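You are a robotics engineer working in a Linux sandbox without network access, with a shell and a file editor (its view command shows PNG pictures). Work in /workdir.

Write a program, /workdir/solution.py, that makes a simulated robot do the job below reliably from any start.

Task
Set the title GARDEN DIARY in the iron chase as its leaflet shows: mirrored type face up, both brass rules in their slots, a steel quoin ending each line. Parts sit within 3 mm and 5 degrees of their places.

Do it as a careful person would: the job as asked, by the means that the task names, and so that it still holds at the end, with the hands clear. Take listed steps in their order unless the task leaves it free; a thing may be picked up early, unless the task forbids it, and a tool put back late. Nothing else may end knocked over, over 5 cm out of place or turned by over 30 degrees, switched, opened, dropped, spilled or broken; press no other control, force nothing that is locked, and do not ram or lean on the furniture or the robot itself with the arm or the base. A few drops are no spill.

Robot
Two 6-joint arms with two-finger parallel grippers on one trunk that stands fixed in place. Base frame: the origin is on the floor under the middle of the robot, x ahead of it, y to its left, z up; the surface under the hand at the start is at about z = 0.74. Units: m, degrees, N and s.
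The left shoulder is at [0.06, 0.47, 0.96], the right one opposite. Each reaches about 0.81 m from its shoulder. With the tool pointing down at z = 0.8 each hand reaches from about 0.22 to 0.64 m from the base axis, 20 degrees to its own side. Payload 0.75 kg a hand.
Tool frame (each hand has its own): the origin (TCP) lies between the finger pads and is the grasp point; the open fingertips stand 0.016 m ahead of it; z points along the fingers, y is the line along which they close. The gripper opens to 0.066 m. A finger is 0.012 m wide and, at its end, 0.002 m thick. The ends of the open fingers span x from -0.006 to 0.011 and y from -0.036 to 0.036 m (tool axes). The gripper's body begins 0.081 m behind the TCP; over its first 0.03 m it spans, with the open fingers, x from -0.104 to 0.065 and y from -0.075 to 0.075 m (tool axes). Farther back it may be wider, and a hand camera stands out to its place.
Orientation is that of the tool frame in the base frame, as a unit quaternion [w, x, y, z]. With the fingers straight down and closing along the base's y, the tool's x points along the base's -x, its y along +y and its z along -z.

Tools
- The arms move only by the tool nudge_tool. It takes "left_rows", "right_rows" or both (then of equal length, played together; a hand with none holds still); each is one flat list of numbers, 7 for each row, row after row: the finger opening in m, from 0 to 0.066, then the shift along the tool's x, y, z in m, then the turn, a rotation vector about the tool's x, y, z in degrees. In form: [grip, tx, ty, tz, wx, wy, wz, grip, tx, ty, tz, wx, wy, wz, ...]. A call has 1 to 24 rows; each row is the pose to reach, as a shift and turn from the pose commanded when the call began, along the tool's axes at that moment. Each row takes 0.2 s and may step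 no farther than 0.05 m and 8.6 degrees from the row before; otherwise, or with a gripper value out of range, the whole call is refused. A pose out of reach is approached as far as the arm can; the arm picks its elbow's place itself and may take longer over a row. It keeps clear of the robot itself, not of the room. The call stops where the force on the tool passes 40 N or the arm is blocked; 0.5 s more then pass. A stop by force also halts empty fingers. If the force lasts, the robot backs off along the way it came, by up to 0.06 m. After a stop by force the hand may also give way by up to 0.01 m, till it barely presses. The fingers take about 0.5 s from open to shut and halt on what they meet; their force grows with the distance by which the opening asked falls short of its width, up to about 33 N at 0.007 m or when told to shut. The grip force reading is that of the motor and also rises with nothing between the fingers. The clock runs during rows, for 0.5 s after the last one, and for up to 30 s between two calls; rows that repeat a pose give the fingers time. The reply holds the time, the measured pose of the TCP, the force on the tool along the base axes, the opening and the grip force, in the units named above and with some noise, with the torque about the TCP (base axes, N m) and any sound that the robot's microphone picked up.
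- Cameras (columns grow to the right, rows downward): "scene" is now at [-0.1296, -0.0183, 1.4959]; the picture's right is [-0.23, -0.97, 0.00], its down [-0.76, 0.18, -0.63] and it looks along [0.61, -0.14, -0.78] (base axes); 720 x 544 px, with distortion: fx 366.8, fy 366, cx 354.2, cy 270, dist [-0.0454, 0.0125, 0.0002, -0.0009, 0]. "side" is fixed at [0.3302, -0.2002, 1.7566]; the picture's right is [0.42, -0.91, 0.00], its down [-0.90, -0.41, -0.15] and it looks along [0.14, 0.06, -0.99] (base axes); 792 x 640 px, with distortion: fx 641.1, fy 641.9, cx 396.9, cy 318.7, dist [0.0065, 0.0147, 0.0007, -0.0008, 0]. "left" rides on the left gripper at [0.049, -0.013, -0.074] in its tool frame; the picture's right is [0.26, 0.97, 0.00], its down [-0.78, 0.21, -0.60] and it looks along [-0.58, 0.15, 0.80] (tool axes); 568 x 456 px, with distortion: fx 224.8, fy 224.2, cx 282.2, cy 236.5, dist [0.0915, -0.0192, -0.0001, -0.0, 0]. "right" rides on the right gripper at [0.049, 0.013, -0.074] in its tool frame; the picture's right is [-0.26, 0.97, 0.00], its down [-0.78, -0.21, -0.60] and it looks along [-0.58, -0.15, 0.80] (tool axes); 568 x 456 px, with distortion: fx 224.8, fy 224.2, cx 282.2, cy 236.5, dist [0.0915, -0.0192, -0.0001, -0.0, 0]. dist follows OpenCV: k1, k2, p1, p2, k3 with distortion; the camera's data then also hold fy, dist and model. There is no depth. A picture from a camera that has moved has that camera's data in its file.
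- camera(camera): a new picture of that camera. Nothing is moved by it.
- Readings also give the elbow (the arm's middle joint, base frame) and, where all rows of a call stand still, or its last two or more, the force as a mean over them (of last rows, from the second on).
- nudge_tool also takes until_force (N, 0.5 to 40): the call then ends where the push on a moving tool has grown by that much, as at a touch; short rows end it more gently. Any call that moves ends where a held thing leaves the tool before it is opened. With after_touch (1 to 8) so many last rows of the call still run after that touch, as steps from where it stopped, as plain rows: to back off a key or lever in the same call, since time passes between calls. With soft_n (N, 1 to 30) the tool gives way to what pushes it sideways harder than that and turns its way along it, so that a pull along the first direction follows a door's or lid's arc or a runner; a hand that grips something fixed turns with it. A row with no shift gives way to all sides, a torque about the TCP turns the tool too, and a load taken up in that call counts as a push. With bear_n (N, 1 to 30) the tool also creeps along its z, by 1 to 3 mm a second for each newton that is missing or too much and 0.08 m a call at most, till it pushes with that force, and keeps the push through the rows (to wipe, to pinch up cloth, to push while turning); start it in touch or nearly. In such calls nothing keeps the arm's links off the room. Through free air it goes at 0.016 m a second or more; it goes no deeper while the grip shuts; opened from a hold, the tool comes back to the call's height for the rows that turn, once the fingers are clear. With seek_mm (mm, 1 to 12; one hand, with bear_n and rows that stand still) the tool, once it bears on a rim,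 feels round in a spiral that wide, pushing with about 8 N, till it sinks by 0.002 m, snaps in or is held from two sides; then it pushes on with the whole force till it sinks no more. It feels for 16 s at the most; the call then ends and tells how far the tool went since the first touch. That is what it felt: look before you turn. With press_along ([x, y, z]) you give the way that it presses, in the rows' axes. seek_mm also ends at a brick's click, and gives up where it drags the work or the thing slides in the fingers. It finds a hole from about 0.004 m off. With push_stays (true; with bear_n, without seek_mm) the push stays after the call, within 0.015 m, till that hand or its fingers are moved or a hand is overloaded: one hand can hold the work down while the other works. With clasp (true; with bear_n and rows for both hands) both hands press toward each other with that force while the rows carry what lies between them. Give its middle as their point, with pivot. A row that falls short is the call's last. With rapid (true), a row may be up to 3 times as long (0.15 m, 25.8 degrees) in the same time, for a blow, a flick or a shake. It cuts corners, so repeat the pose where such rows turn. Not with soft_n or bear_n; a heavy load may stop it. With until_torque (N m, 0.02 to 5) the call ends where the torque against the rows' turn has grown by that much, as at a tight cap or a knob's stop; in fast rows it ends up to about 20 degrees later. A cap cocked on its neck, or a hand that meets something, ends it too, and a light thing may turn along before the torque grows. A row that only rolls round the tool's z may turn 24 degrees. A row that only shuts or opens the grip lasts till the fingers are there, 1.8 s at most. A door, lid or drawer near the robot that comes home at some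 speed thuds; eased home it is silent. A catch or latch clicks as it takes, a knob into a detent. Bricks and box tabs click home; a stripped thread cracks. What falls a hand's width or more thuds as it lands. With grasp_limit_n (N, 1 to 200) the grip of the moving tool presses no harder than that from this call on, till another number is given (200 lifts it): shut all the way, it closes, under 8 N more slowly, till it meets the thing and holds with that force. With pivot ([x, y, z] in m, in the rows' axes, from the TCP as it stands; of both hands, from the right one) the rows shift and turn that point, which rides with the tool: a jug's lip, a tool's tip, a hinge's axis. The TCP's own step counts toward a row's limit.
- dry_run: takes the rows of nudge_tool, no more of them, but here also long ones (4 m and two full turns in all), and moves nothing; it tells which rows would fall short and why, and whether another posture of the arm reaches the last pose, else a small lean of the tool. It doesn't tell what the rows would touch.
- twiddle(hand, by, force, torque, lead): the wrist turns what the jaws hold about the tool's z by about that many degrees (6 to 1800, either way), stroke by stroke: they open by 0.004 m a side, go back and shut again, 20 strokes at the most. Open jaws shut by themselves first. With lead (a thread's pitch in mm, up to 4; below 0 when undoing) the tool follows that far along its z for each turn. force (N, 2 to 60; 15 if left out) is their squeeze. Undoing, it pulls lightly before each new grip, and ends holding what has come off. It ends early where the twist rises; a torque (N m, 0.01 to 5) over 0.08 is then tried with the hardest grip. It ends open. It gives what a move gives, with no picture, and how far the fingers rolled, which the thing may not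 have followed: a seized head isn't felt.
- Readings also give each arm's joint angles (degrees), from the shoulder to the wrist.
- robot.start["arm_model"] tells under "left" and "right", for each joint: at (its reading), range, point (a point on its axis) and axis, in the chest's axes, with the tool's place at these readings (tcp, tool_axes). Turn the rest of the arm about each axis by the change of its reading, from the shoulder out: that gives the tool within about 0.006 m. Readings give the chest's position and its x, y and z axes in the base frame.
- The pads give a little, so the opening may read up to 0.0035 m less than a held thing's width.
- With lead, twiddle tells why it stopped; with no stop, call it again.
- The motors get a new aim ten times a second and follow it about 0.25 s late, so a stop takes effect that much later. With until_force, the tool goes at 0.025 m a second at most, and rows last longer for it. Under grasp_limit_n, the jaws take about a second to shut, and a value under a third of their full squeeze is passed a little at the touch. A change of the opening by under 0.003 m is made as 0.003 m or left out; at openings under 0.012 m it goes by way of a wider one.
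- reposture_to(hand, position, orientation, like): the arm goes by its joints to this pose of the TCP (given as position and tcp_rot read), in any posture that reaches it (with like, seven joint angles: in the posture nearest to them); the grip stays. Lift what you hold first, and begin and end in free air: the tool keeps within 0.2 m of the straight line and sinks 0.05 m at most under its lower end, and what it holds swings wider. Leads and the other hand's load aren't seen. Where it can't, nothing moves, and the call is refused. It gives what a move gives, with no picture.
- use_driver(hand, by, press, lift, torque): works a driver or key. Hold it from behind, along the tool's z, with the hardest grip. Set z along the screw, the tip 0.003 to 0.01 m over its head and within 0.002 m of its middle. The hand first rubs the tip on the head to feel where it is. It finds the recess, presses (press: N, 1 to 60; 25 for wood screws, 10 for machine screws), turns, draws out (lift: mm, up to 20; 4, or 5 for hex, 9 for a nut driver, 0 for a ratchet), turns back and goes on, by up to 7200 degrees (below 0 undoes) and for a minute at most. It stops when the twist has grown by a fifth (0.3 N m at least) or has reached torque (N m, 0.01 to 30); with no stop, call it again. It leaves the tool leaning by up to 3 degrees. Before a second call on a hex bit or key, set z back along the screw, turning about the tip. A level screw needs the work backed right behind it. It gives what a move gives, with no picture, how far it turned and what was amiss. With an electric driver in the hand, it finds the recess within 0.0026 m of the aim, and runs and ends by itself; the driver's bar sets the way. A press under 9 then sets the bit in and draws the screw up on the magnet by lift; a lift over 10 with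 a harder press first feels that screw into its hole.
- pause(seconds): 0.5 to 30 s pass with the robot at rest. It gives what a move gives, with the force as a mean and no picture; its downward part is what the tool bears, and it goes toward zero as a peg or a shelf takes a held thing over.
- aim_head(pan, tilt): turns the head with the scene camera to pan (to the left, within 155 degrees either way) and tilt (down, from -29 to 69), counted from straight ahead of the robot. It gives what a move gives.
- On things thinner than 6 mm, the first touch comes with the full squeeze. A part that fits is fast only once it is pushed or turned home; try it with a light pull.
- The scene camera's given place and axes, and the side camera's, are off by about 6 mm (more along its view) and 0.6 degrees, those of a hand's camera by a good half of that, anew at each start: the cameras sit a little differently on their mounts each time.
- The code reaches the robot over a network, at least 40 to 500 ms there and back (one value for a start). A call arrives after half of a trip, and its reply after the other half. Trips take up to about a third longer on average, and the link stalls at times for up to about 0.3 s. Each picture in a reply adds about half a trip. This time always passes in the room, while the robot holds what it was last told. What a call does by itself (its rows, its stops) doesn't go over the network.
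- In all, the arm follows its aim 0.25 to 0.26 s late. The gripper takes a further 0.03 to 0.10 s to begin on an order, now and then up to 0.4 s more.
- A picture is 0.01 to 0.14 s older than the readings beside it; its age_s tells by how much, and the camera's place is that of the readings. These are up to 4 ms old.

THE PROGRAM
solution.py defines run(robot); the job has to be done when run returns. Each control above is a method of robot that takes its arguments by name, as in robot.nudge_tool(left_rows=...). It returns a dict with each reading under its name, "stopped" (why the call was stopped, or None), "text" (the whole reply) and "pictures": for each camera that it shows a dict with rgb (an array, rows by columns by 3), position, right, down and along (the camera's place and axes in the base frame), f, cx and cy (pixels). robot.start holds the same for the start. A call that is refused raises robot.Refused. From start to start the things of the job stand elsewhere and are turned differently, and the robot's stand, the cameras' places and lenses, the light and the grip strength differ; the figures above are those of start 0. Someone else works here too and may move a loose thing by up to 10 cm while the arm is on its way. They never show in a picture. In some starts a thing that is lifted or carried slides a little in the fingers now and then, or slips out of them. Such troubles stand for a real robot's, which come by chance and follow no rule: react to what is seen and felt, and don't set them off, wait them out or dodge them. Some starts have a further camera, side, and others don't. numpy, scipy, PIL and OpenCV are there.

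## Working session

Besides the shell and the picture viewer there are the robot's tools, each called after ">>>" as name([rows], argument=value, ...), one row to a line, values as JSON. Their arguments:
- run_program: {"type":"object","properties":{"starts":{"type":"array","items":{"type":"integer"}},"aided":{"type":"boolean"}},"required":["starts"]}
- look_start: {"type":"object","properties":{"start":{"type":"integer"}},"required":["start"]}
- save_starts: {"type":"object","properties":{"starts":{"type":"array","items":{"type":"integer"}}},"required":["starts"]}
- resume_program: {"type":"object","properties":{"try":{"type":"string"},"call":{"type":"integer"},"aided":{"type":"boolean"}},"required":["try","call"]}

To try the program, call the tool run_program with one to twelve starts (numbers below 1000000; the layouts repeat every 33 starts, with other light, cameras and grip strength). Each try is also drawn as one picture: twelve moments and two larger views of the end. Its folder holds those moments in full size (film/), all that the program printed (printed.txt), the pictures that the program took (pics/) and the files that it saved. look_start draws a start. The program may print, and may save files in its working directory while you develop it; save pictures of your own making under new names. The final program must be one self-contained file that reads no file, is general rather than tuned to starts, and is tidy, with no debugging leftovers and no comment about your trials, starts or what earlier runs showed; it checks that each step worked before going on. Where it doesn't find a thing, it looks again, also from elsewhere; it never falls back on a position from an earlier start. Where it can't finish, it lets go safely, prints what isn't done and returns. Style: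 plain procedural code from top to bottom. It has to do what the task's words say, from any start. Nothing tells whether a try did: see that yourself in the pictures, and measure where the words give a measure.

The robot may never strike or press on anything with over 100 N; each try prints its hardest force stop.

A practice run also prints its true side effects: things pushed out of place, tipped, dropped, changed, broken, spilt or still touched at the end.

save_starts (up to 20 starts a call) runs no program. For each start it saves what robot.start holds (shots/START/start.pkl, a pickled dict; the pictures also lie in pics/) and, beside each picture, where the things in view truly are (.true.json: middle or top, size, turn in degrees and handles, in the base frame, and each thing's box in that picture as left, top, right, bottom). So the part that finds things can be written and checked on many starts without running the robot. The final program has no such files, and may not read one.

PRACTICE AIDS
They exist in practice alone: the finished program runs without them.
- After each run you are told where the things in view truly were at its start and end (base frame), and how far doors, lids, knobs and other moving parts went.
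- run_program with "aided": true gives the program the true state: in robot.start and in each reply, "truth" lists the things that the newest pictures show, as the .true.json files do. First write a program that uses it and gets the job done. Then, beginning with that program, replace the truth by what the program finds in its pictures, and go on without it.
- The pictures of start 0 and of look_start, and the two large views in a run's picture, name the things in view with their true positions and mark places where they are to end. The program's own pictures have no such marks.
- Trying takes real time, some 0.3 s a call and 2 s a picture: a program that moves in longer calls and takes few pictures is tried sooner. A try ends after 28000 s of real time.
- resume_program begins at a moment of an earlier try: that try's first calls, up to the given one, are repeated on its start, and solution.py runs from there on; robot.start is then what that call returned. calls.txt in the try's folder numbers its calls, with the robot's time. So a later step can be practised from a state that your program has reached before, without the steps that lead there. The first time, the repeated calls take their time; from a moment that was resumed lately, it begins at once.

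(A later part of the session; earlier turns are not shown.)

```bash
cd /workdir && ls src tmp/final_* && cat build.sh && cat src/80_setting.py && cat tmp/w4.py
```

```text
tmp/final_046.py
tmp/final_050.py

src:
00_head.py
10_geometry.py
20_models.py
30_find.py
40_arm.py
50_survey.py
60_handling.py
65_righting.py
70_chase.py
80_setting.py
85_strays.py
90_run.py
#!/bin/bash
# build.sh            -> final program ; build.sh dev [experiment.py] -> with logging
cd /workdir
python - "$@" <<'P'
import glob,sys
s='\n\n'.join(open(f).read() for f in sorted(glob.glob('src/*.py')))
if len(sys.argv)>1:
    s+=open('dev/tail.py').read()
    if len(sys.argv)>2: s+='\n'+open(sys.argv[2]).read()
    s+='\nrun = _wrap(run)\n'
open('solution.py','w').write(s);compile(s,'s','exec')
P
# ---------------------------------------------------------------- setting a part in the chase

def measure_held(view, kind, hold):
    """The grip as the right hand's picture shows it; a part may have slid in the fingers.

    A rule shows too little of itself from there. It is pressed level in its slot instead."""
    if kind == "rule":
        return hold
    seen = inverse(hold @ ARMS["right"]["mount"])
    near, far = (fit_model(view, seen, part_model(kind), leeway, reaches, ground=FURNITURE[0], spacing=0.001) for leeway, reaches in (
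        ((0.001, 0.0003, 0.001, 0.004, 0.015, 0.004), (5, 3, 2)), ((0.005, 0.0003, 0.005, 0.004, 0.15, 0.004), (16, 10, 5, 2))))
    fit = far if far["share"] > near["share"] + 0.08 else near
    return centred(inverse(ARMS["right"]["mount"] @ fit["T"]), hold) if fit["share"] > 0.45 and fit["count"] > 30 else hold


def shoulder_side(seat):
    return np.sign(apply(inverse(seat), ARMS["right"]["points"][0])[1])


def way_in(index):
    """Poses of a part on its way into its place, from where the hand takes its last look.

    Tilted, one edge dips in and finds the wall, then the part finds its end. A step gives that edge's distance from
    the end and from the wall, its height over the strips (mm), roll and pitch. Where a distance is negative the arm
    gives way, so each step also works a few millimetres off. A rule pivots between the fingertips, so it comes in
    as steeply as the wrist allows, turned so that its end is first at the wall, and is rubbed home to and fro."""
    kind, place = places(spread=False)[index]
    rule = kind == "rule"
    if rule:
        steps = ((10, 7, 3, 20, 12), (10, 6, -2, 20, 12), (10, -5, -8, 20, 12), (10, -3, -10, 10, 12), (10, -1, -14, 0, 11),
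                 (-8, -1, -12, 0, 7), (-8, -2, -10, 0, 0), (12, -2, -10, 0, 0), (-10, -2, -10, 0, 0),
                 (-8, 0, -15, 0, 0), (9, 0, -15, 0, 0), (-7, 0, -15, 0, 0), (1, 0, -12, 0, 0))
    elif kind == "quoin":
        steps = ((8, 3.5, 4, 7, 0), (-3, 3.5, 4, 7, 0), (-3, 3.5, -5, 7, 0), (-3, -4, -6, 7, 0), (-2, -3, -8, 3, 0),
                 (0, 0, -8, 0, 0), (6, 0, -8, 0, 0), (4, 0, -13, 0, 0))
    else:
        steps = ((8, 3.5, 4, 7, 0), (8, 3.5, -5, 7, 0), (8, -4, -6, 7, 0), (7, -3, -8, 3, 0), (6, 0, -8, 0, 0),
                 (-2.5, 0, -8, 0, 0), (-1.5, 0, -13, 0, 0))
    seat = WORLD["chase"] @ place
    side = shoulder_side(seat)
    corner = np.array(SIZE[kind]) * (0.5, 0.5 * side, 0)
    for share in (1, 0.8, 0.65, 0.5):
        way = [seat @ shift(*corner + (-end / 1000, -side * wall / 1000, STRIP - BED + height / 1000))
               @ spin("z", 0.1 * rule * side * share * roll) @ spin("x", -side * share * roll) @ spin("y", share * pitch)
               @ shift(*-corner) for end, wall, height, roll, pitch in steps]
        way.insert(0, shift(z=0.018) @ way[0] @ shift(x=-0.025 * rule))
        if not rule or all(reachable("right", T, -2) for T in (lifted(way[0] @ grip(kind)), *way @ grip(kind))):
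            break
    return way


def let_go(kind):
    here = tool_pose("right")
    move("right", here, opening=SIZE[kind][1] + 0.009)
    move("right", shift(z=0.04) @ here, stride=0.01)


def insert(index, hold):
    """Sets the part that the right hand holds and lets go of it. Returns whether it went home."""
    kind, place = places()[index]
    just_found = False
    for _ in range(6):
        if not (travel("right", way_in(index)[0] @ hold) and holds("right", kind, hold)):
            return False
        view = look("right")
        hold = measure_held(view, kind, hold)
        held = placed(part_model(kind), inverse(hold))
        just_found = not (measure_chase(view, placed(held, tool_pose("right")), just_found) or just_found)
        if just_found:
            find_chase(held)
        if not workable(WORLD["chase"], -2):
            return False
        first, *rest = (T @ hold for T in way_in(index)[1:])
        if just_found or not (settle("right", first, 0.0015) and holds("right", kind, hold)):
            continue
        move("right", *rest, stride=0.002, dwell=1)
        along, _, height = (inverse(WORLD["chase"] @ place) @ tool_pose("right") @ inverse(hold))[:3, 3]
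        if height < 0.002 and abs(along) < (0.013 if kind == "rule" else 0.0055) and holds("right", kind, hold):
            let_go(kind)
            return True
    return False


def measure_seat(view, index):
    """A set part's pose in the chase, from a picture in which the chase is measured, or None if it is not seen there."""
    kind, stood = places()[index][0], WORLD["set"][index]
    leeway = (0.002, 0.0004, 0.004, 0.005, 0.06, 0.003) if kind == "rule" else (0.003, 0.002, 0.002, 0.03, 0.03, 0.05)
    fit = fit_model(view, inverse(view["T"]) @ WORLD["chase"] @ stood, part_model(kind), leeway,
                    (8, 4, 2), placed(chase_model() + set_parts_model(index), inverse(stood)), spacing=0.001)
    return inverse(WORLD["chase"]) @ view["T"] @ fit["T"] if fit["share"] > 0.45 and fit["count"] > 30 else None


def seated(index, T):
    kind, place = places()[index]
    corners = np.array(SIZE[kind]) * [[x, y, 1] for x in (-0.5, 0.5) for y in (-0.5, 0.5)]
    off = apply(T, corners) - apply(place, corners)
    return bool((np.abs(off[:, :2]) < (0.005, 0.0025)).all() and off[:, 2].max() < 0.004 and np.ptp(off[:, 2]) < 0.006)


def check_seat(index):
    """Looks at a set part, from other sides if need be, and notes where it stands. Returns whether it is seated.

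    A rule is looked at aslant, so that its height shows."""
    kind, place = places()[index]
    side = shoulder_side(WORLD["chase"] @ place)
    slants = [spin("x", roll * side) @ shift(-back, 0, 0.08) for roll, back in ((-22, 0.03), (22, 0.03), (-12, 0.01), (12, 0.01))]
    stations = (WORLD["chase"] @ place @ T @ grip(kind) for T in [shift(z=0.04)] * (kind != "rule") + slants)
    for T in itertools.islice((T for T in stations if reachable("right", T, -1)), 3):
        if off_by("right", T) > 0.01:
            travel("right", T, OPEN)
        view = look("right")
        seen = measure_seat(view, index) if measure_chase(view, expected=True) else None
        if seen is not None:
            along = min(seen[0, 3], places(spread=False)[index][1][0, 3])
            WORLD["set"][index] = shift(along, *place[1:3, 3]) if seated(index, seen) else seen
            if seated(index, seen):
                return True
    return False


def grip_again(index):
    """Shuts the right hand on a part that stands in the chase. Returns the grip, or None if the hand stays empty.

    A rule's height shows badly in a picture, so it is gripped as low as if it were seated."""
    kind, place = places()[index]
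    stood = place if kind == "rule" else WORLD["set"][index]
    from_chase = shift(*stood[:2, 3], max(stood[2, 3], BED)) @ grip(kind)
    for _ in range(3):
        if not travel("right", shift(z=HOVER) @ WORLD["chase"] @ from_chase, SIZE[kind][1] + 0.011):
            continue
        if not measure_chase(look("right"), expected=True):
            find_chase()
        elif settle("right", WORLD["chase"] @ from_chase, 0.002):
            hold = centred(inverse(WORLD["chase"] @ stood) @ tool_pose("right"), grip(kind))
            if shut_on("right", kind, hold):
                return hold
            let_go(kind)
    return None
import sys;sys.path.insert(0,'/workdir/dev');from load import *;load(globals(),'99');from logs import *
import collections,time
st=getlog('051_start441')['end'];ARMS.update(st['arms']);WORLD.update(st['world']);WORLD['wall']=-0.6
rng=np.random.default_rng(0);n=0;c=collections.Counter();t=time.time();worst=[]
while n<150:
    C=flat(rng.uniform(.33,.52),rng.uniform(-.26,-.04),TABLE,rng.choice([0,90,180,-90])+rng.uniform(-27,27))
    if not workable(C,1): continue
    n+=1;WORLD['chase']=C
    for i in (13,14):
        W=way_in(i);c[round(lean_of(W[1]))]+=1
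        q=np.degrees([posture('right',T@grip('rule')) for T in W])
        worst.append((np.abs(np.diff(q[1:],axis=0)).max(),np.abs(q[:,5]).max(),q[:,4].min(),q[:,1].max(),yaw_of(C)))
w=np.array(worst);print(c,(time.time()-t)/300);print(w.max(0),w.min(0));print(w[w[:,1]>174].round(),w[w[:,0]>60].round())
```

```bash
cd /workdir && cat src/40_arm.py && diff -r tmp/src_050 src
```

```text
# ---------------------------------------------------------------- the arms

JOINTS = [0, 1, 3, 4, 5, 6]   # the six real ones among the seven readings


def camera_pose(picture):
    return pose(squared_up(np.array([picture["right"], picture["down"], picture["along"]]).T), picture["position"])


def set_up_arm(start, hand):
    model = start["arm_model"][hand]
    chest = pose(squared_up(np.array(start["chest axes"]).T), start["chest position"])
    axes = np.array(model["axis"])[JOINTS] @ chest[:3, :3].T
    zero = np.radians(model["at"])[JOINTS]
    home = chest @ pose(squared_up(np.array(model["tool_axes"]).T), model["tcp"])
    mount = inverse(home) @ camera_pose(start["pictures"][hand])
    ARMS[hand] = dict(points=apply(chest, np.array(model["point"])[JOINTS]), zero=zero, home=home,
                      axes=axes / np.linalg.norm(axes, axis=1, keepdims=True), given_mount=mount,
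                      mount=mount, offsets=np.zeros(6), sense=np.sign(axes[0, 2]), q=zero, aim=home,
                      opening=OPEN, gap=start[hand + "_finger_gap"], load=None)


def forward(arm, q):
    """The tool's pose at the joint angles q, and its Jacobian."""
    T, axes, points = np.eye(4), [], []
    for axis, point, angle in zip(arm["axes"], arm["points"], q - arm["zero"]):
        axes.append(T[:3, :3] @ axis)
        points.append(apply(T, point))
        rotation = turn(axis * angle)
        T = T @ pose(rotation, point - rotation @ point)
    T = T @ arm["home"]
    return T, np.vstack([np.cross(axes, T[:3, 3] - np.array(points)).T, np.array(axes).T])


def backward(arm, T, q):
    """The joint angles near q that bring the tool to T, or as near as they can."""
    for _ in range(25):
        here, jacobian = forward(arm, q)
        miss = np.r_[T[:3, 3] - here[:3, 3], Rotation.from_matrix(T[:3, :3] @ here[:3, :3].T).as_rotvec()]
        if np.abs(miss).max() < 1e-6:
            break
        step = np.linalg.solve(jacobian.T @ jacobian + 1e-6 * np.eye(6), jacobian.T @ miss)
        q = q + step * min(1, 0.4 / np.abs(step).max())
        q[2] = max(q[2], 0.3)
    return q


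def tool_pose(hand):
    """Where the tool truly is."""
    arm = ARMS[hand]
    return forward(arm, arm["q"] + arm["offsets"])[0]


def from_shoulder(hand, point):
    """Distance and bearing of a point from a shoulder, seen from above."""
    x, y = np.asarray(point)[:2] - ARMS[hand]["points"][0, :2]
    return np.hypot(x, y), np.degrees(np.arctan2(y, x))


def posture(hand, T):
    """The joint readings at which the tool is truly at T, with the elbow up."""
    arm = ARMS[hand]
    bearing = from_shoulder(hand, T[:3, 3])[1]
    usual = [arm["sense"] * bearing, 35, 70, 0, 75, arm["sense"] * (bearing - yaw_of(T @ DOWN))]
    q = backward(arm, T, np.radians(usual)) - arm["offsets"]
    q[5] = wrap(q[5], 2 * np.pi)
    return q


def clear_of_room(T):
    """Whether a hand at this pose keeps off the wall and off the robot's slab."""
    fingers = [finger_points(piece, side, 0.05) for piece in (FINGER_END, FINGER_ROOT, KNUCKLE) for side in (-1, 1)]
    x, y, z = apply(T, np.vstack([*fingers, CAMERA_BROW, HAND_BODY])).T
    return y.min() > WORLD["wall"] + 0.025 and not np.any((x < SLAB[0]) & (SLAB[1] < z) & (z < SLAB[2]))


def reachable(hand, T, spare=0.0):
    """Whether the arm takes this pose freely and well inside its joints' ranges; spare is a further margin in degrees."""
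    arm = ARMS[hand]
    if from_shoulder(hand, T[:3, 3] - 0.2 * T[:3, 2])[0] > 0.62 or not clear_of_room(T):
        return False
    q = posture(hand, T)
    met = np.linalg.norm(forward(arm, q + arm["offsets"])[0][:3, 3] - T[:3, 3]) < 1e-3
    _, shoulder, elbow, twisted, bent, rolled = np.degrees(q)
    return bool(met and shoulder < 67 - spare and 34 + 2 * spare < elbow < 150 and abs(twisted) < 100
                and 15 < bent < 122 and abs(rolled) < 171 - 2 * spare)


def lag_limits(hand, q):
    """How far the joints rest from their aims: after turning forward, and after turning back."""
    reach = from_shoulder(hand, forward(ARMS[hand], q)[0][:3, 3])[0]
    return np.radians([[-0.18, 0.35, -0.3, -0.2, -0.25, -0.25], [0.18, 0.4 + 3.3 * reach, 0.45, 0.2, 0.25, 0.3]])


def take_readings(reply):
    for hand, arm in ARMS.items():
        w, x, y, z = reply[hand + "_tcp_rot"]
        read = pose(Rotation.from_quat([x, y, z, w]).as_matrix(), reply[hand + "_position"])
        arm["q"] = backward(arm, read, np.radians(reply[hand + "_joint angles"])[JOINTS])
        arm["gap"] = reply[hand + "_finger_gap"]


def send(hand, aims):
    """Plays the motors' aims as rows. Returns whether all of them ran."""
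    arm = ARMS[hand]
    steps, last = [], arm["aim"]
    for aim in aims:
        step = twist(inverse(last) @ aim)
        count = int(max(np.linalg.norm(step[:3]) / 0.048, np.linalg.norm(step[3:]) / np.radians(8.2))) + 1
        steps += [last @ untwist(step * (i + 1) / count) for i in range(count)]
        last = aim
    for first in range(0, len(steps), 20):
        chunk = steps[first:first + 20]
        rows = [[arm["opening"], *twist(inverse(arm["aim"]) @ aim) * np.repeat([1, 180 / np.pi], 3)] for aim in chunk]
        reply = WORLD["robot"].nudge_tool(**{hand + "_rows": np.ravel(rows).tolist()})
        take_readings(reply)
        arm["aim"] = chunk[-1]
        if reply["stopped"] or "short by" in reply["text"]:
            arm["aim"] = forward(arm, arm["q"])[0]
            return False
    return True


def line_to(hand, begin, target, stride):
    """Postures along a straight line from the posture begin to a true pose, the wrist's joints turning evenly."""
    arm = ARMS[hand]
    begin, end = begin + arm["offsets"], posture(hand, target) + arm["offsets"]
    stages = [forward(arm, q)[0] for q in np.linspace(begin, end, 5)]
    swing = sum(np.linalg.norm(twist(inverse(a) @ b)[3:]) for a, b in zip(stages, stages[1:]))
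    origin, goal = stages[0][:3, 3], target[:3, 3]
    count = int(max(np.linalg.norm(goal - origin) / stride, np.degrees(swing) / 7.6)) + 1
    return [backward(arm, pose(forward(arm, q)[0][:3, :3], position), q) - arm["offsets"]
            for q, position in zip(np.linspace(begin, end, count + 1), np.linspace(origin, goal, count + 1))][1:]


def move(hand, *targets, opening=None, stride=0.035, dwell=0):
    """Takes the tool through the true poses given, leading each joint by its friction. Returns whether it ran on."""
    arm = ARMS[hand]
    if opening is not None:
        arm["opening"] = float(np.clip(opening, 0, OPEN))
    path = [arm["q"]]
    for target in targets:
        path += line_to(hand, path[-1], target, stride)
    led = np.ptp(path, axis=0) > np.radians(0.1)
    lag, aims = arm["q"] - backward(arm, arm["aim"], arm["q"]), []
    for before, q in zip(path, path[1:]):
        lag = np.clip(lag - 25 * (q - before) * led, *lag_limits(hand, q))
        aims.append(forward(arm, q - lag)[0])
    aims = aims or [arm["aim"]]
    return send(hand, aims + aims[-1:] * dwell)


def off_by(hand, T):
    """How far the tool is from a pose, a degree counted as 1.2 mm."""
    miss = twist(inverse(T) @ tool_pose(hand))
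    return max(np.linalg.norm(miss[:3]), 0.07 * np.linalg.norm(miss[3:]))


def learn_aim(hand, T):
    """After a move through free air to T: what it missed by tells where the motors truly aim."""
    arm = ARMS[hand]
    miss = arm["q"] - posture(hand, T)
    arm["aim"] = forward(arm, backward(arm, arm["aim"], arm["q"]) + miss - 0.4 * np.clip(miss, -0.01, 0.01))[0]


def settle(hand, T, tolerance):
    """Brings the tool to rest at T, each time from above, so that friction acts alike. Returns whether it is there."""
    for _ in range(4):
        if not move(hand, *(shift(z=z) @ T for z in (0.02, 0.02, 0.015, 0.01, 0.006, 0.003, 0))) or off_by(hand, T) > 0.007:
            return False
        learn_aim(hand, T)
        if off_by(hand, T) < tolerance:
            break
    return off_by(hand, T) < 2 * tolerance


def lifted(T):
    """A pose raised, if need be, to the height at which the fingers pass over everything on the table."""
    return shift(z=max(0, CARRY + 0.0004 * (180 - lean_of(T)) - apply(T, PINCH)[2])) @ T


def travel(hand, T, opening=None):
    """Goes up, over and down to a pose in free air, once the other hand is aside. Returns whether it got there."""
    if WORLD["working"] not in (hand, None):
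        park(WORLD["working"], ASIDE)
    WORLD["working"] = hand
    for _ in range(3):
        up, over = lifted(tool_pose(hand)), lifted(T)
        if not move(hand, up, up, over, over, T, opening=opening, dwell=1):
            return False
        learn_aim(hand, T)
        if off_by(hand, T) < 0.012:
            return True
    return False


def park(hand, place=PARK):
    travel(hand, shift(*place[hand]) @ DOWN)
    WORLD["working"] = None


# ---------------------------------------------------------------- the cameras

def look(camera):
    """A new picture, with the camera's best known pose T and the pixels that show the room."""
    view = dict(WORLD["robot"].camera(camera=camera)["pictures"][camera], camera=camera)
    view["image"] = view["rgb"].astype(np.float32)
    if camera in ARMS:
        arm = ARMS[camera]
        arm["q"] = view["q"] = backward(arm, camera_pose(view) @ inverse(arm["given_mount"]), arm["q"])
        view["gap"] = arm["gap"]
        return aligned(view)
    return dict(view, T=camera_pose(view), open=np.ones(view["rgb"].shape[:2], np.uint8))


def aligned(view):
    """A hand's picture under the arm's present calibration."""
    arm = ARMS[view["camera"]]
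    return dict(view, T=forward(arm, view["q"] + arm["offsets"])[0] @ arm["mount"],
                open=past_fingers(view, arm["mount"], view["gap"], 2))


def measure_mount(views):
    """Finds the camera's place on its hand from the outline of the fingers. Returns whether that outline was met."""
    arm, view = ARMS[views[0]["camera"]], views[0]
    light = np.log(cv2.GaussianBlur(np.max([v["image"].max(2) for v in views], 0), (0, 0), 0.7) + 40)
    points, ahead, inside = [], [], []
    for side in (-1, 1):
        corners = finger_points(FINGER_END, side, view["gap"])
        for a, b, shares in ((0, 1, np.linspace(0.05, 0.92, 10)), (1, 2, np.linspace(0.25, 0.75, 6)), (4, 3, np.linspace(0.3, 0.92, 10))):
            points += [corners[a] + share * (corners[b] - corners[a]) for share in shares]
            ahead += [corners[a] + (share + 0.01) * (corners[b] - corners[a]) for share in shares]
            inside += [corners.mean(0)] * len(shares)

    def pixels(error, points):
        return project(view, apply(inverse(arm["given_mount"] @ untwist(error)), points))

    def outward(error):
        at = pixels(error, points)
        normals = (pixels(error, ahead) - at) @ [[0, 1], [-1, 0]]
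        return at, normals * (np.sign(((at - pixels(error, inside)) * normals).sum(1)) / np.linalg.norm(normals, axis=1))[:, None]

    def contrast(error):
        at, normals = outward(error)
        return np.diff(sample(light, at[:, None] + np.array([-4, 4])[:, None] * normals[:, None])).sum()

    error = max((np.r_[offset, 0, 0, 0] for offset in itertools.product(np.arange(-0.016, 0.017, 0.002), repeat=3)), key=contrast)
    leeway = np.array([0.003, 0.003, 0.005, 0.005, 0.005, 0.005])
    for reach in (12, 8, 5, 3):
        at, normals = outward(error)
        steps = np.arange(-reach, reach + 0.1, 0.25)
        slope = gaussian_filter1d(sample(light, at[:, None] + steps[None, :, None] * normals[:, None]), 2, axis=1, order=1)
        found = at + steps[slope.argmax(1), None] * normals
        error = least_squares(lambda e: np.r_[((pixels(e, points) - found) * normals).sum(1), e / leeway], error,
                              x_scale=leeway, loss="cauchy", f_scale=max(1, reach / 4)).x
    met = np.mean(np.abs(((pixels(error, points) - found) * normals).sum(1)) < 1) > 0.75
    if met:
        arm["mount"] = arm["given_mount"] @ untwist(error)
    return met


def calibrate(hand, sightings):
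    """Fits the joints' zero errors so that each upright landmark stands at one place in all pictures.

    A sighting is (view, fit, name of the landmark, height of its foot). Returns the typical miss in metres."""
    arm = ARMS[hand]
    names = sorted({name for _, _, name, _ in sightings})
    first = {name: view["T"] @ fit["T"] for view, fit, name, _ in sightings}
    floor = np.diag(np.square([0.0004] * 3 + [0.004] * 3))
    weights = [np.linalg.cholesky(np.linalg.inv(4 * np.linalg.inv(fit["information"] + np.eye(6)) + floor)).T
               for _, fit, _, _ in sightings]

    def misses(x):
        mount = arm["mount"] @ untwist(x[6:12])
        cameras = {id(view): view for view, _, _, _ in sightings}
        cameras = {key: forward(arm, view["q"] + x[:6])[0] @ mount for key, view in cameras.items()}
        places = dict(zip(names, x[12:].reshape(-1, 3)))
        return [twist(inverse(cameras[id(view)] @ fit["T"]) @ flat(*places[name][:2], z, np.degrees(places[name][2])))
                for view, fit, name, z in sightings]

    leeway = np.r_[np.radians([2.5] * 6), 0.0004, 0.0004, 0.0006, 0.004, 0.004, 0.004]
    x = np.r_[arm["offsets"], np.zeros(6), np.ravel([[*first[name][:2, 3], np.radians(yaw_of(first[name]))] for name in names])]
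    for loss in ("soft_l1", "cauchy"):
        x = least_squares(lambda x: np.r_[np.ravel([w @ m for w, m in zip(weights, misses(x))]), x[:12] / leeway], x,
                          loss=loss, f_scale=2.0, x_scale="jac", max_nfev=30).x
    typical = np.median(np.linalg.norm(np.array(misses(x))[:, :2], axis=1))
    arm["offsets"], arm["mount"] = x[:6], arm["mount"] @ untwist(x[6:12])
    return typical
diff -r tmp/src_050/80_setting.py src/80_setting.py
21c21
<     """Poses of a part on its way into its place: tilted, one edge dips in and finds the wall, then the part finds its end.
---
>     """Poses of a part on its way into its place, from where the hand takes its last look.
23,24c23,26
<     A step gives that edge's distance from the end and from the wall, its height over the strips (mm), roll and pitch.
<     Where a distance is negative the arm gives way, so each step also works a few millimetres off."""
---
>     Tilted, one edge dips in and finds the wall, then the part finds its end. A step gives that edge's distance from
>     the end and from the wall, its height over the strips (mm), roll and pitch. Where a distance is negative the arm
>     gives way, so each step also works a few millimetres off. A rule pivots between the fingertips, so it comes in
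>     as steeply as the wrist allows, turned so that its end is first at the wall, and is rubbed home to and fro."""
26,28c28,32
<     if kind == "rule":
<         steps = ((10, 3.5, 4, 10, 4), (10, 3.5, -4, 10, 4), (10, -5, -5, 10, 4), (10, -4, -9, 4, 4), (-10, -3, -9, 4, 4),
<                  (-10, -3, -10, 4, 0), (-10, 0, -14, 0, 0), (11, 0, -14, 0, 0), (-9, 0, -14, 0, 0), (1, 0, -12, 0, 0))
---
>     rule = kind == "rule"
>     if rule:
>         steps = ((10, 7, 3, 20, 12), (10, 6, -2, 20, 12), (10, -5, -8, 20, 12), (10, -3, -10, 10, 12), (10, -1, -14, 0, 11),
>                  (-8, -1, -12, 0, 7), (-8, -2, -10, 0, 0), (12, -2, -10, 0, 0), (-10, -2, -10, 0, 0),
>                  (-8, 0, -15, 0, 0), (9, 0, -15, 0, 0), (-7, 0, -15, 0, 0), (1, 0, -12, 0, 0))
38,39c42,49
<     return [seat @ shift(*corner + (-end / 1000, -side * wall / 1000, STRIP - BED + height / 1000))
<             @ spin("x", -side * roll) @ spin("y", pitch) @ shift(*-corner) for end, wall, height, roll, pitch in steps]
---
>     for share in (1, 0.8, 0.65, 0.5):
>         way = [seat @ shift(*corner + (-end / 1000, -side * wall / 1000, STRIP - BED + height / 1000))
>                @ spin("z", 0.1 * rule * side * share * roll) @ spin("x", -side * share * roll) @ spin("y", share * pitch)
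>                @ shift(*-corner) for end, wall, height, roll, pitch in steps]
>         way.insert(0, shift(z=0.018) @ way[0] @ shift(x=-0.025 * rule))
>         if not rule or all(reachable("right", T, -2) for T in (lifted(way[0] @ grip(kind)), *way @ grip(kind))):
>             break
>     return way
53,54c63
<         above = shift(z=0.018) @ way_in(index)[0] @ shift(x=-0.025 * (kind == "rule")) @ hold
<         if not (travel("right", above) and holds("right", kind, hold)):
---
>         if not (travel("right", way_in(index)[0] @ hold) and holds("right", kind, hold)):
64c73
<         first, *rest = (T @ hold for T in way_in(index))
---
>         first, *rest = (T @ hold for T in way_in(index)[1:])
diff -r tmp/src_050/85_strays.py src/85_strays.py
52c52,54
<     """Grasps of a thing on the chase, as (pose of the tool, grip, opening); the deep ones across its narrow side first."""
---
>     """Grasps of a thing on the chase, as (pose of the tool, grip, opening); the deep ones across its narrow side first.
> 
>     A rule that shows along an empty slot has dropped into it, and is gripped as if it were set."""
54c56,58
<     choices = []
---
>     slots = [place for index, (other, place) in enumerate(places()) if kind == other == "rule" and index not in WORLD["set"]]
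>     choices = [(0, WORLD["chase"] @ slot @ grip(kind), grip(kind), SIZE[kind][1] + 0.011)
>                for slot in slots if within(slot, (0.085, 0.012), points).mean() > 0.9]
```

```bash
cd /workdir && cat src/70_chase.py src/90_run.py
```

```text
# ---------------------------------------------------------------- the chase

@functools.cache
def places(spread=True):
    """The parts in the leaflet's order, as (kind, pose in the chase). A line is spread evenly, or pushed up to its start."""
    parts = [("rule", shift(0, side * np.mean(SLOT), BED)) for side in (1, -1)]
    for line, y in zip(LINES, np.array([1, -1]) * np.mean(CHANNEL)):
        widths = np.array([WIDTHS[kind] for kind in line])
        gap = spread * (2 * INNER[0] - widths.sum()) / (len(line) + 1)
        parts += [(kind, shift(x, y, BED)) for kind, x in zip(line, INNER[0] - np.cumsum(widths + gap) + widths / 2)]
    return sorted(parts, key=lambda part: {"rule": 1, "quoin": 2}.get(part[0], 0))


def set_parts_model(but=None):
    return [box for index, T in WORLD["set"].items() if index != but for box in placed(part_model(places()[index][0]), T)]


def measure_chase(view, held=(), expected=False):
    """Measures the chase in a hand's picture, near where it was last seen. Returns whether it is there.

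    Its long edges agree also after a shift along them, so a share of the edges across it has to agree too.
    Less has to agree where it is expected, because it has only just been seen or touched."""
    last = WORLD["chase"]
    guess = flat(*last[:3, 3], yaw_of(last))
    fit = fit_model(view, inverse(view["T"]) @ guess, chase_model(), (0.006, 0.006, 0.002, 0.008, 0.008, 0.06), (10, 5, 2),
                    set_parts_model() + placed(held, inverse(guess)), spacing=0.003)
    ends = np.abs(fit["directions"][:, 1]) > 0.9
    least_share, least_count, least_ends = (0.33, 35, 0.15) if expected else (0.42, 55, 0.36)
    if fit["share"] < least_share or fit["count"] < least_count or (ends.sum() >= 10 and share_of(fit, ends) < least_ends):
        return False
    WORLD["chase"] = view["T"] @ fit["T"]
    return True


def find_chase(held=()):
    """Looks for the chase with the right hand's camera, from farther off each time; held is a model in the tool's frame."""
    for distance, aside in ((0.22, 0), (0.27, 40), (0.3, -40), (0.34, 80), (0.34, -80)):
        last = WORLD["chase"]
        T = viewpoint("right", last[:3, 3], from_shoulder("right", last[:3, 3])[1] + aside, 0, distance)
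        if T is None or not travel("right", T):
            continue
        view = look("right")
        xs, ys = (np.arange(-0.26, 0.26, 0.005) + middle for middle in last[:2, 3])
        matches = scan(view, "chase", xs, ys, TABLE + FRAME, 0.25)[:5]
        guesses = [flat(x, y, TABLE, yaw_of(last) + wrap(yaw - yaw_of(last), 180)) for _, _, x, y, yaw in matches]
        for guess in [last, *guesses, last @ shift(0.012), last @ shift(-0.012)]:
            WORLD["chase"] = guess
            if all(measure_chase(view, placed(held, tool_pose("right"))) for _ in range(2)):
                return
        WORLD["chase"] = last
    raise Trouble("the chase was not found")


def workable(chase, spare):
    """Whether the right hand reaches every place of the chase at this pose."""
    return all(reachable("right", chase @ places()[i][1] @ grip(places()[i][0]), spare) for i in (0, 6, 13, 14, 15, 16))


def working_place():
    """The nearest pose to which the chase slides freely and where it is well in the right hand's reach, or None."""
    chase = WORLD["chase"]
    things = footprints() + [(tray, np.array(TRAY) / 2) for tray in WORLD["trays"].values()]
    rim, choices = apply(chase, outline(OUTER, 0.012)), []
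    for x in np.arange(0.33, 0.52, 0.01):
        for y in np.arange(-0.26, -0.04, 0.01):
            way = np.array([x, y, chase[2, 3]]) - chase[:3, 3]
            swept = np.vstack([rim + share * way for share in np.linspace(0.15, 1, 8)])
            room = min(swept[:, 0].min() - TABLE_EDGE, *(clearance(swept, *thing) for thing in things))
            reach = from_shoulder("right", (x, y))[0]
            choices.append((np.linalg.norm(way) + 2 * max(reach - 0.47, 0) + 8 * max(0.012 - room, 0), *way))
    moved = (shift(*way) @ chase for _, *way in sorted(choices))
    return next((T for T in moved if workable(T, 3)), None)


def handles(way):
    """Reachable poses for pinching the chase's rim and drawing it that way, as (pose of the tool, opening)."""
    chase, ahead = WORLD["chase"], way / np.linalg.norm(way)
    rims = [(flat((INNER[0] + OUTER[0]) / 2, side * np.mean(CHANNEL), BED, 90), OUTER[0] - INNER[0]) for side in (-1, 1)]
    rims += [(flat(x, (CHANNEL[1] + OUTER[1]) / 2, BED), OUTER[1] - CHANNEL[1]) for x in np.arange(-0.06, 0.061, 0.015)]
    things = footprints() + [(chase @ T, np.array(SIZE[places()[index][0]]) / 2) for index, T in WORLD["set"].items()]
    choices = []
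    for rim, width in [(chase @ spin("z", half) @ rim, width) for half in (0, 180) for rim, width in rims]:
        lever = rim[:3, 3] - chase[:3, 3]
        askew = abs(np.cross(lever, ahead)[2]) + max(0, -lever @ ahead) + 0.06 * abs(rim[:3, 0] @ ahead)
        choices += [(askew + 0.003 * lean, *rim[:3, 3], yaw_of(rim), width + 0.016, lean) for lean in (0, 8, 16, 24, 32)]
    for _, x, y, z, along, opening, lean in sorted(choices):
        bearing = from_shoulder("right", (x, y))[1]
        for yaw in sorted(along + np.array([0, 180]), key=lambda yaw: abs(wrap(yaw - bearing))):
            T = flat(x, y, z, bearing) @ spin("y", -lean) @ spin("z", yaw - bearing) @ DOWN @ shift(*-PINCH)
            if all(reachable("right", U, 1) for U in (T, lifted(T), shift(*way) @ T)) and hand_room(T, opening, things) > 0.002:
                yield T, opening


def drag(T, way, opening):
    """Pinches the chase's rim at the pose T and slides the chase that way, the fingertips resting on its bed."""
    lead = np.array([0, 0, -0.006])
    if not move("right", shift(*lead) @ T, stride=0.005) or off_by("right", T) > 0.008:
        return
    move("right", opening=0)
    T = tool_pose("right")
    for share in [*np.linspace(0, 1, int(np.linalg.norm(way) / 0.025) + 2)[1:], 1]:
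        wanted = shift(*share * way) @ T
        if ARMS["right"]["gap"] < 0.008 or not move("right", shift(*lead) @ wanted, stride=0.008, dwell=1):
            break
        lead = np.clip(lead + 0.8 * (wanted - tool_pose("right"))[:3, 3], (-0.04, -0.04, -0.01), (0.04, 0.04, -0.005))
    here = tool_pose("right")
    WORLD["chase"] = shift(*(here - T)[:2, 3]) @ WORLD["chase"]
    move("right", here)
    move("right", opening=opening - 0.006)


def draw_chase_near():
    """Slides the chase, which has just been measured, over the table till the right hand reaches all of it."""
    for _ in range(7):
        goal = None if workable(WORLD["chase"], 2) else working_place()
        way = None if goal is None else goal[:3, 3] - WORLD["chase"][:3, 3]
        handle = None if goal is None else next(handles(way), None)
        if handle is None:
            break
        from_chase, opening = inverse(WORLD["chase"]) @ handle[0], handle[1]
        if travel("right", shift(z=0.035) @ handle[0], opening) and measure_chase(look("right"), expected=True):
            drag(WORLD["chase"] @ from_chase, way, opening)
        find_chase()
    if not workable(WORLD["chase"], 0):
        raise Trouble("the chase could not be drawn into reach")
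# ---------------------------------------------------------------- the job

def unset(kind):
    """How many parts of a kind are still to be set."""
    return sum(other == kind and index not in WORLD["set"] for index, (other, _) in enumerate(places()))


def next_grasp(kind):
    """A grasp of a part of this kind or, where none has room round it, of a part that stands in the way."""
    parts = known(kind)
    grasp = easiest_grasp(parts)
    if grasp is not None or not parts:
        return grasp
    near = [other for other in WORLD["loose"] if other["kind"] != kind and apart(other["T"], parts[0]["T"]) < 0.15]
    for other in sorted(near, key=lambda other: apart(other["T"], parts[0]["T"])):
        grasp = easiest_grasp(parts, [other]) and easiest_grasp([other])
        if grasp is not None:
            return grasp
    return None


def fetch(kind):
    """Brings a part of this kind into the right hand, in the plain grip. Returns that grip."""
    for attempt in range(30):
        search(kind, 1, WORLD["chase"][:3, 3])
        grasp = next_grasp(kind)
        if grasp is None and (attempt > 3 or not known(kind)):
            raise Trouble(f"no {kind} was found within reach")
        if grasp is None:
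            doubtful = known(kind)[0]
            forget(doubtful)
            search(kind, unset(kind), doubtful["T"][:3, 3], 0.25)
            continue
        hand, taken = grasp["hand"], grasp["part"]["kind"]
        hold = pick(grasp)
        if hold is not None and taken == "fallen rule":
            (hand, hold), taken = hand_over(hand, hold), "rule"
        elif hold is not None and grasp["plain"] and family(taken) == kind:
            if taken == kind and (kind != "quoin" or ridged(hold)):
                return hold
            roll_over(taken, hold)
            hold = None
        if hold is not None:
            put_down(hand, taken, hold)
        look_for_missing(family(taken), hand)
    raise Trouble(f"no {kind} could be taken")


def take_out(index):
    """Takes a badly set part out of the chase. Returns the grip on it, or None if it has to be fetched anew.

    A rule is put down on the table, because the camera can't measure it between the fingers."""
    kind, hold = places()[index][0], grip_again(index)
    del WORLD["set"][index]
    if hold is not None and kind != "rule":
        return hold
    if hold is not None:
        put_down("right", kind, hold)
    look_for_missing(kind, "right")
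    return None


def set_part(index, hold=None):
    """Sets one part, which may be in the hand already, and checks it; if it is not seated it is taken out and set anew."""
    kind = places()[index][0]
    for attempt in range(5):
        hold = fetch(kind) if hold is None else hold
        if insert(index, hold):
            WORLD["set"][index] = places(spread=kind == "quoin")[index][1]
            if check_seat(index) or attempt >= 3:
                return
            hold = take_out(index)
        elif laden("right"):
            put_down("right", kind, hold)
            hold = None
            find_chase()
            draw_chase_near()
        else:
            hold = None
            look_for_missing(kind, "right")
    raise Trouble(f"the {kind} did not go in")


def mend(index):
    """Slides and presses a set type to its place; what can't be mended so is taken out and set anew."""
    kind, place = places()[index]
    hold = grip_again(index) if kind in GLYPHS else None
    if hold is not None:
        move("right", WORLD["chase"] @ place @ shift(-0.0015, 0, -0.001) @ hold, stride=0.001, dwell=1)
        let_go(kind)
        WORLD["set"][index] = place
    elif not check_seat(index):
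        set_part(index, take_out(index))


def go_over_work():
    """Looks at all set parts once more and mends those that are off. Returns those that are still not seen seated.

    Setting has pushed the lines up to their starts, so their last types may have to be slid back."""
    off = [index for index, (kind, place) in enumerate(places())
           if not check_seat(index) or (kind in GLYPHS and WORLD["set"][index][0, 3] - place[0, 3] > 0.002)]
    for index in reversed(off):
        mend(index)
    return [index for index in off if not check_seat(index)]


def prepare():
    """Finds the things, calibrates the arms and brings the chase into reach."""
    for hand in HANDS:
        park(hand)
    look_over_table()
    surveys = {hand: survey(hand) for hand in ("left", "right")}
    match_arms(surveys["left"])
    find_chase()
    for hand, views in surveys.items():
        views = [aligned(view) for view in views]
        measure_tray(hand, views)
        for view in views:
            note_parts_in(view)
    draw_chase_near()


def clear_hands():
    """Puts down what a hand still holds, on a free spot or else right under it, and takes both hands away."""
    for hand, arm in ARMS.items():
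        if laden(hand) and arm["load"]:
            kind, hold = arm["load"]
            try:
                put_down(hand, kind, hold)
            except Trouble:
                move(hand, upright(tool_pose(hand) @ inverse(hold)) @ hold, stride=0.008)
        if arm["opening"] == 0:
            move(hand, opening=arm["gap"] + 0.01)
    for hand in HANDS:
        park(hand)


def run(robot):
    WORLD.update(robot=robot, working=None, trays={}, loose=[], missed=[], set={})
    for hand in HANDS:
        set_up_arm(robot.start, hand)
    try:
        prepare()
        for index in range(len(places())):
            set_part(index)
        undone = go_over_work()
    except (Trouble, robot.Refused) as trouble:
        print(f"Stopped before the last check: {trouble}")
        undone = [index for index in range(len(places())) if index not in WORLD["set"]]
    clear_hands()
    if undone:
        print("Not set, or not seen seated:", ", ".join(f"{places()[index][0]} (part {index + 1})" for index in undone))
    else:
        print("All parts are set.")
```

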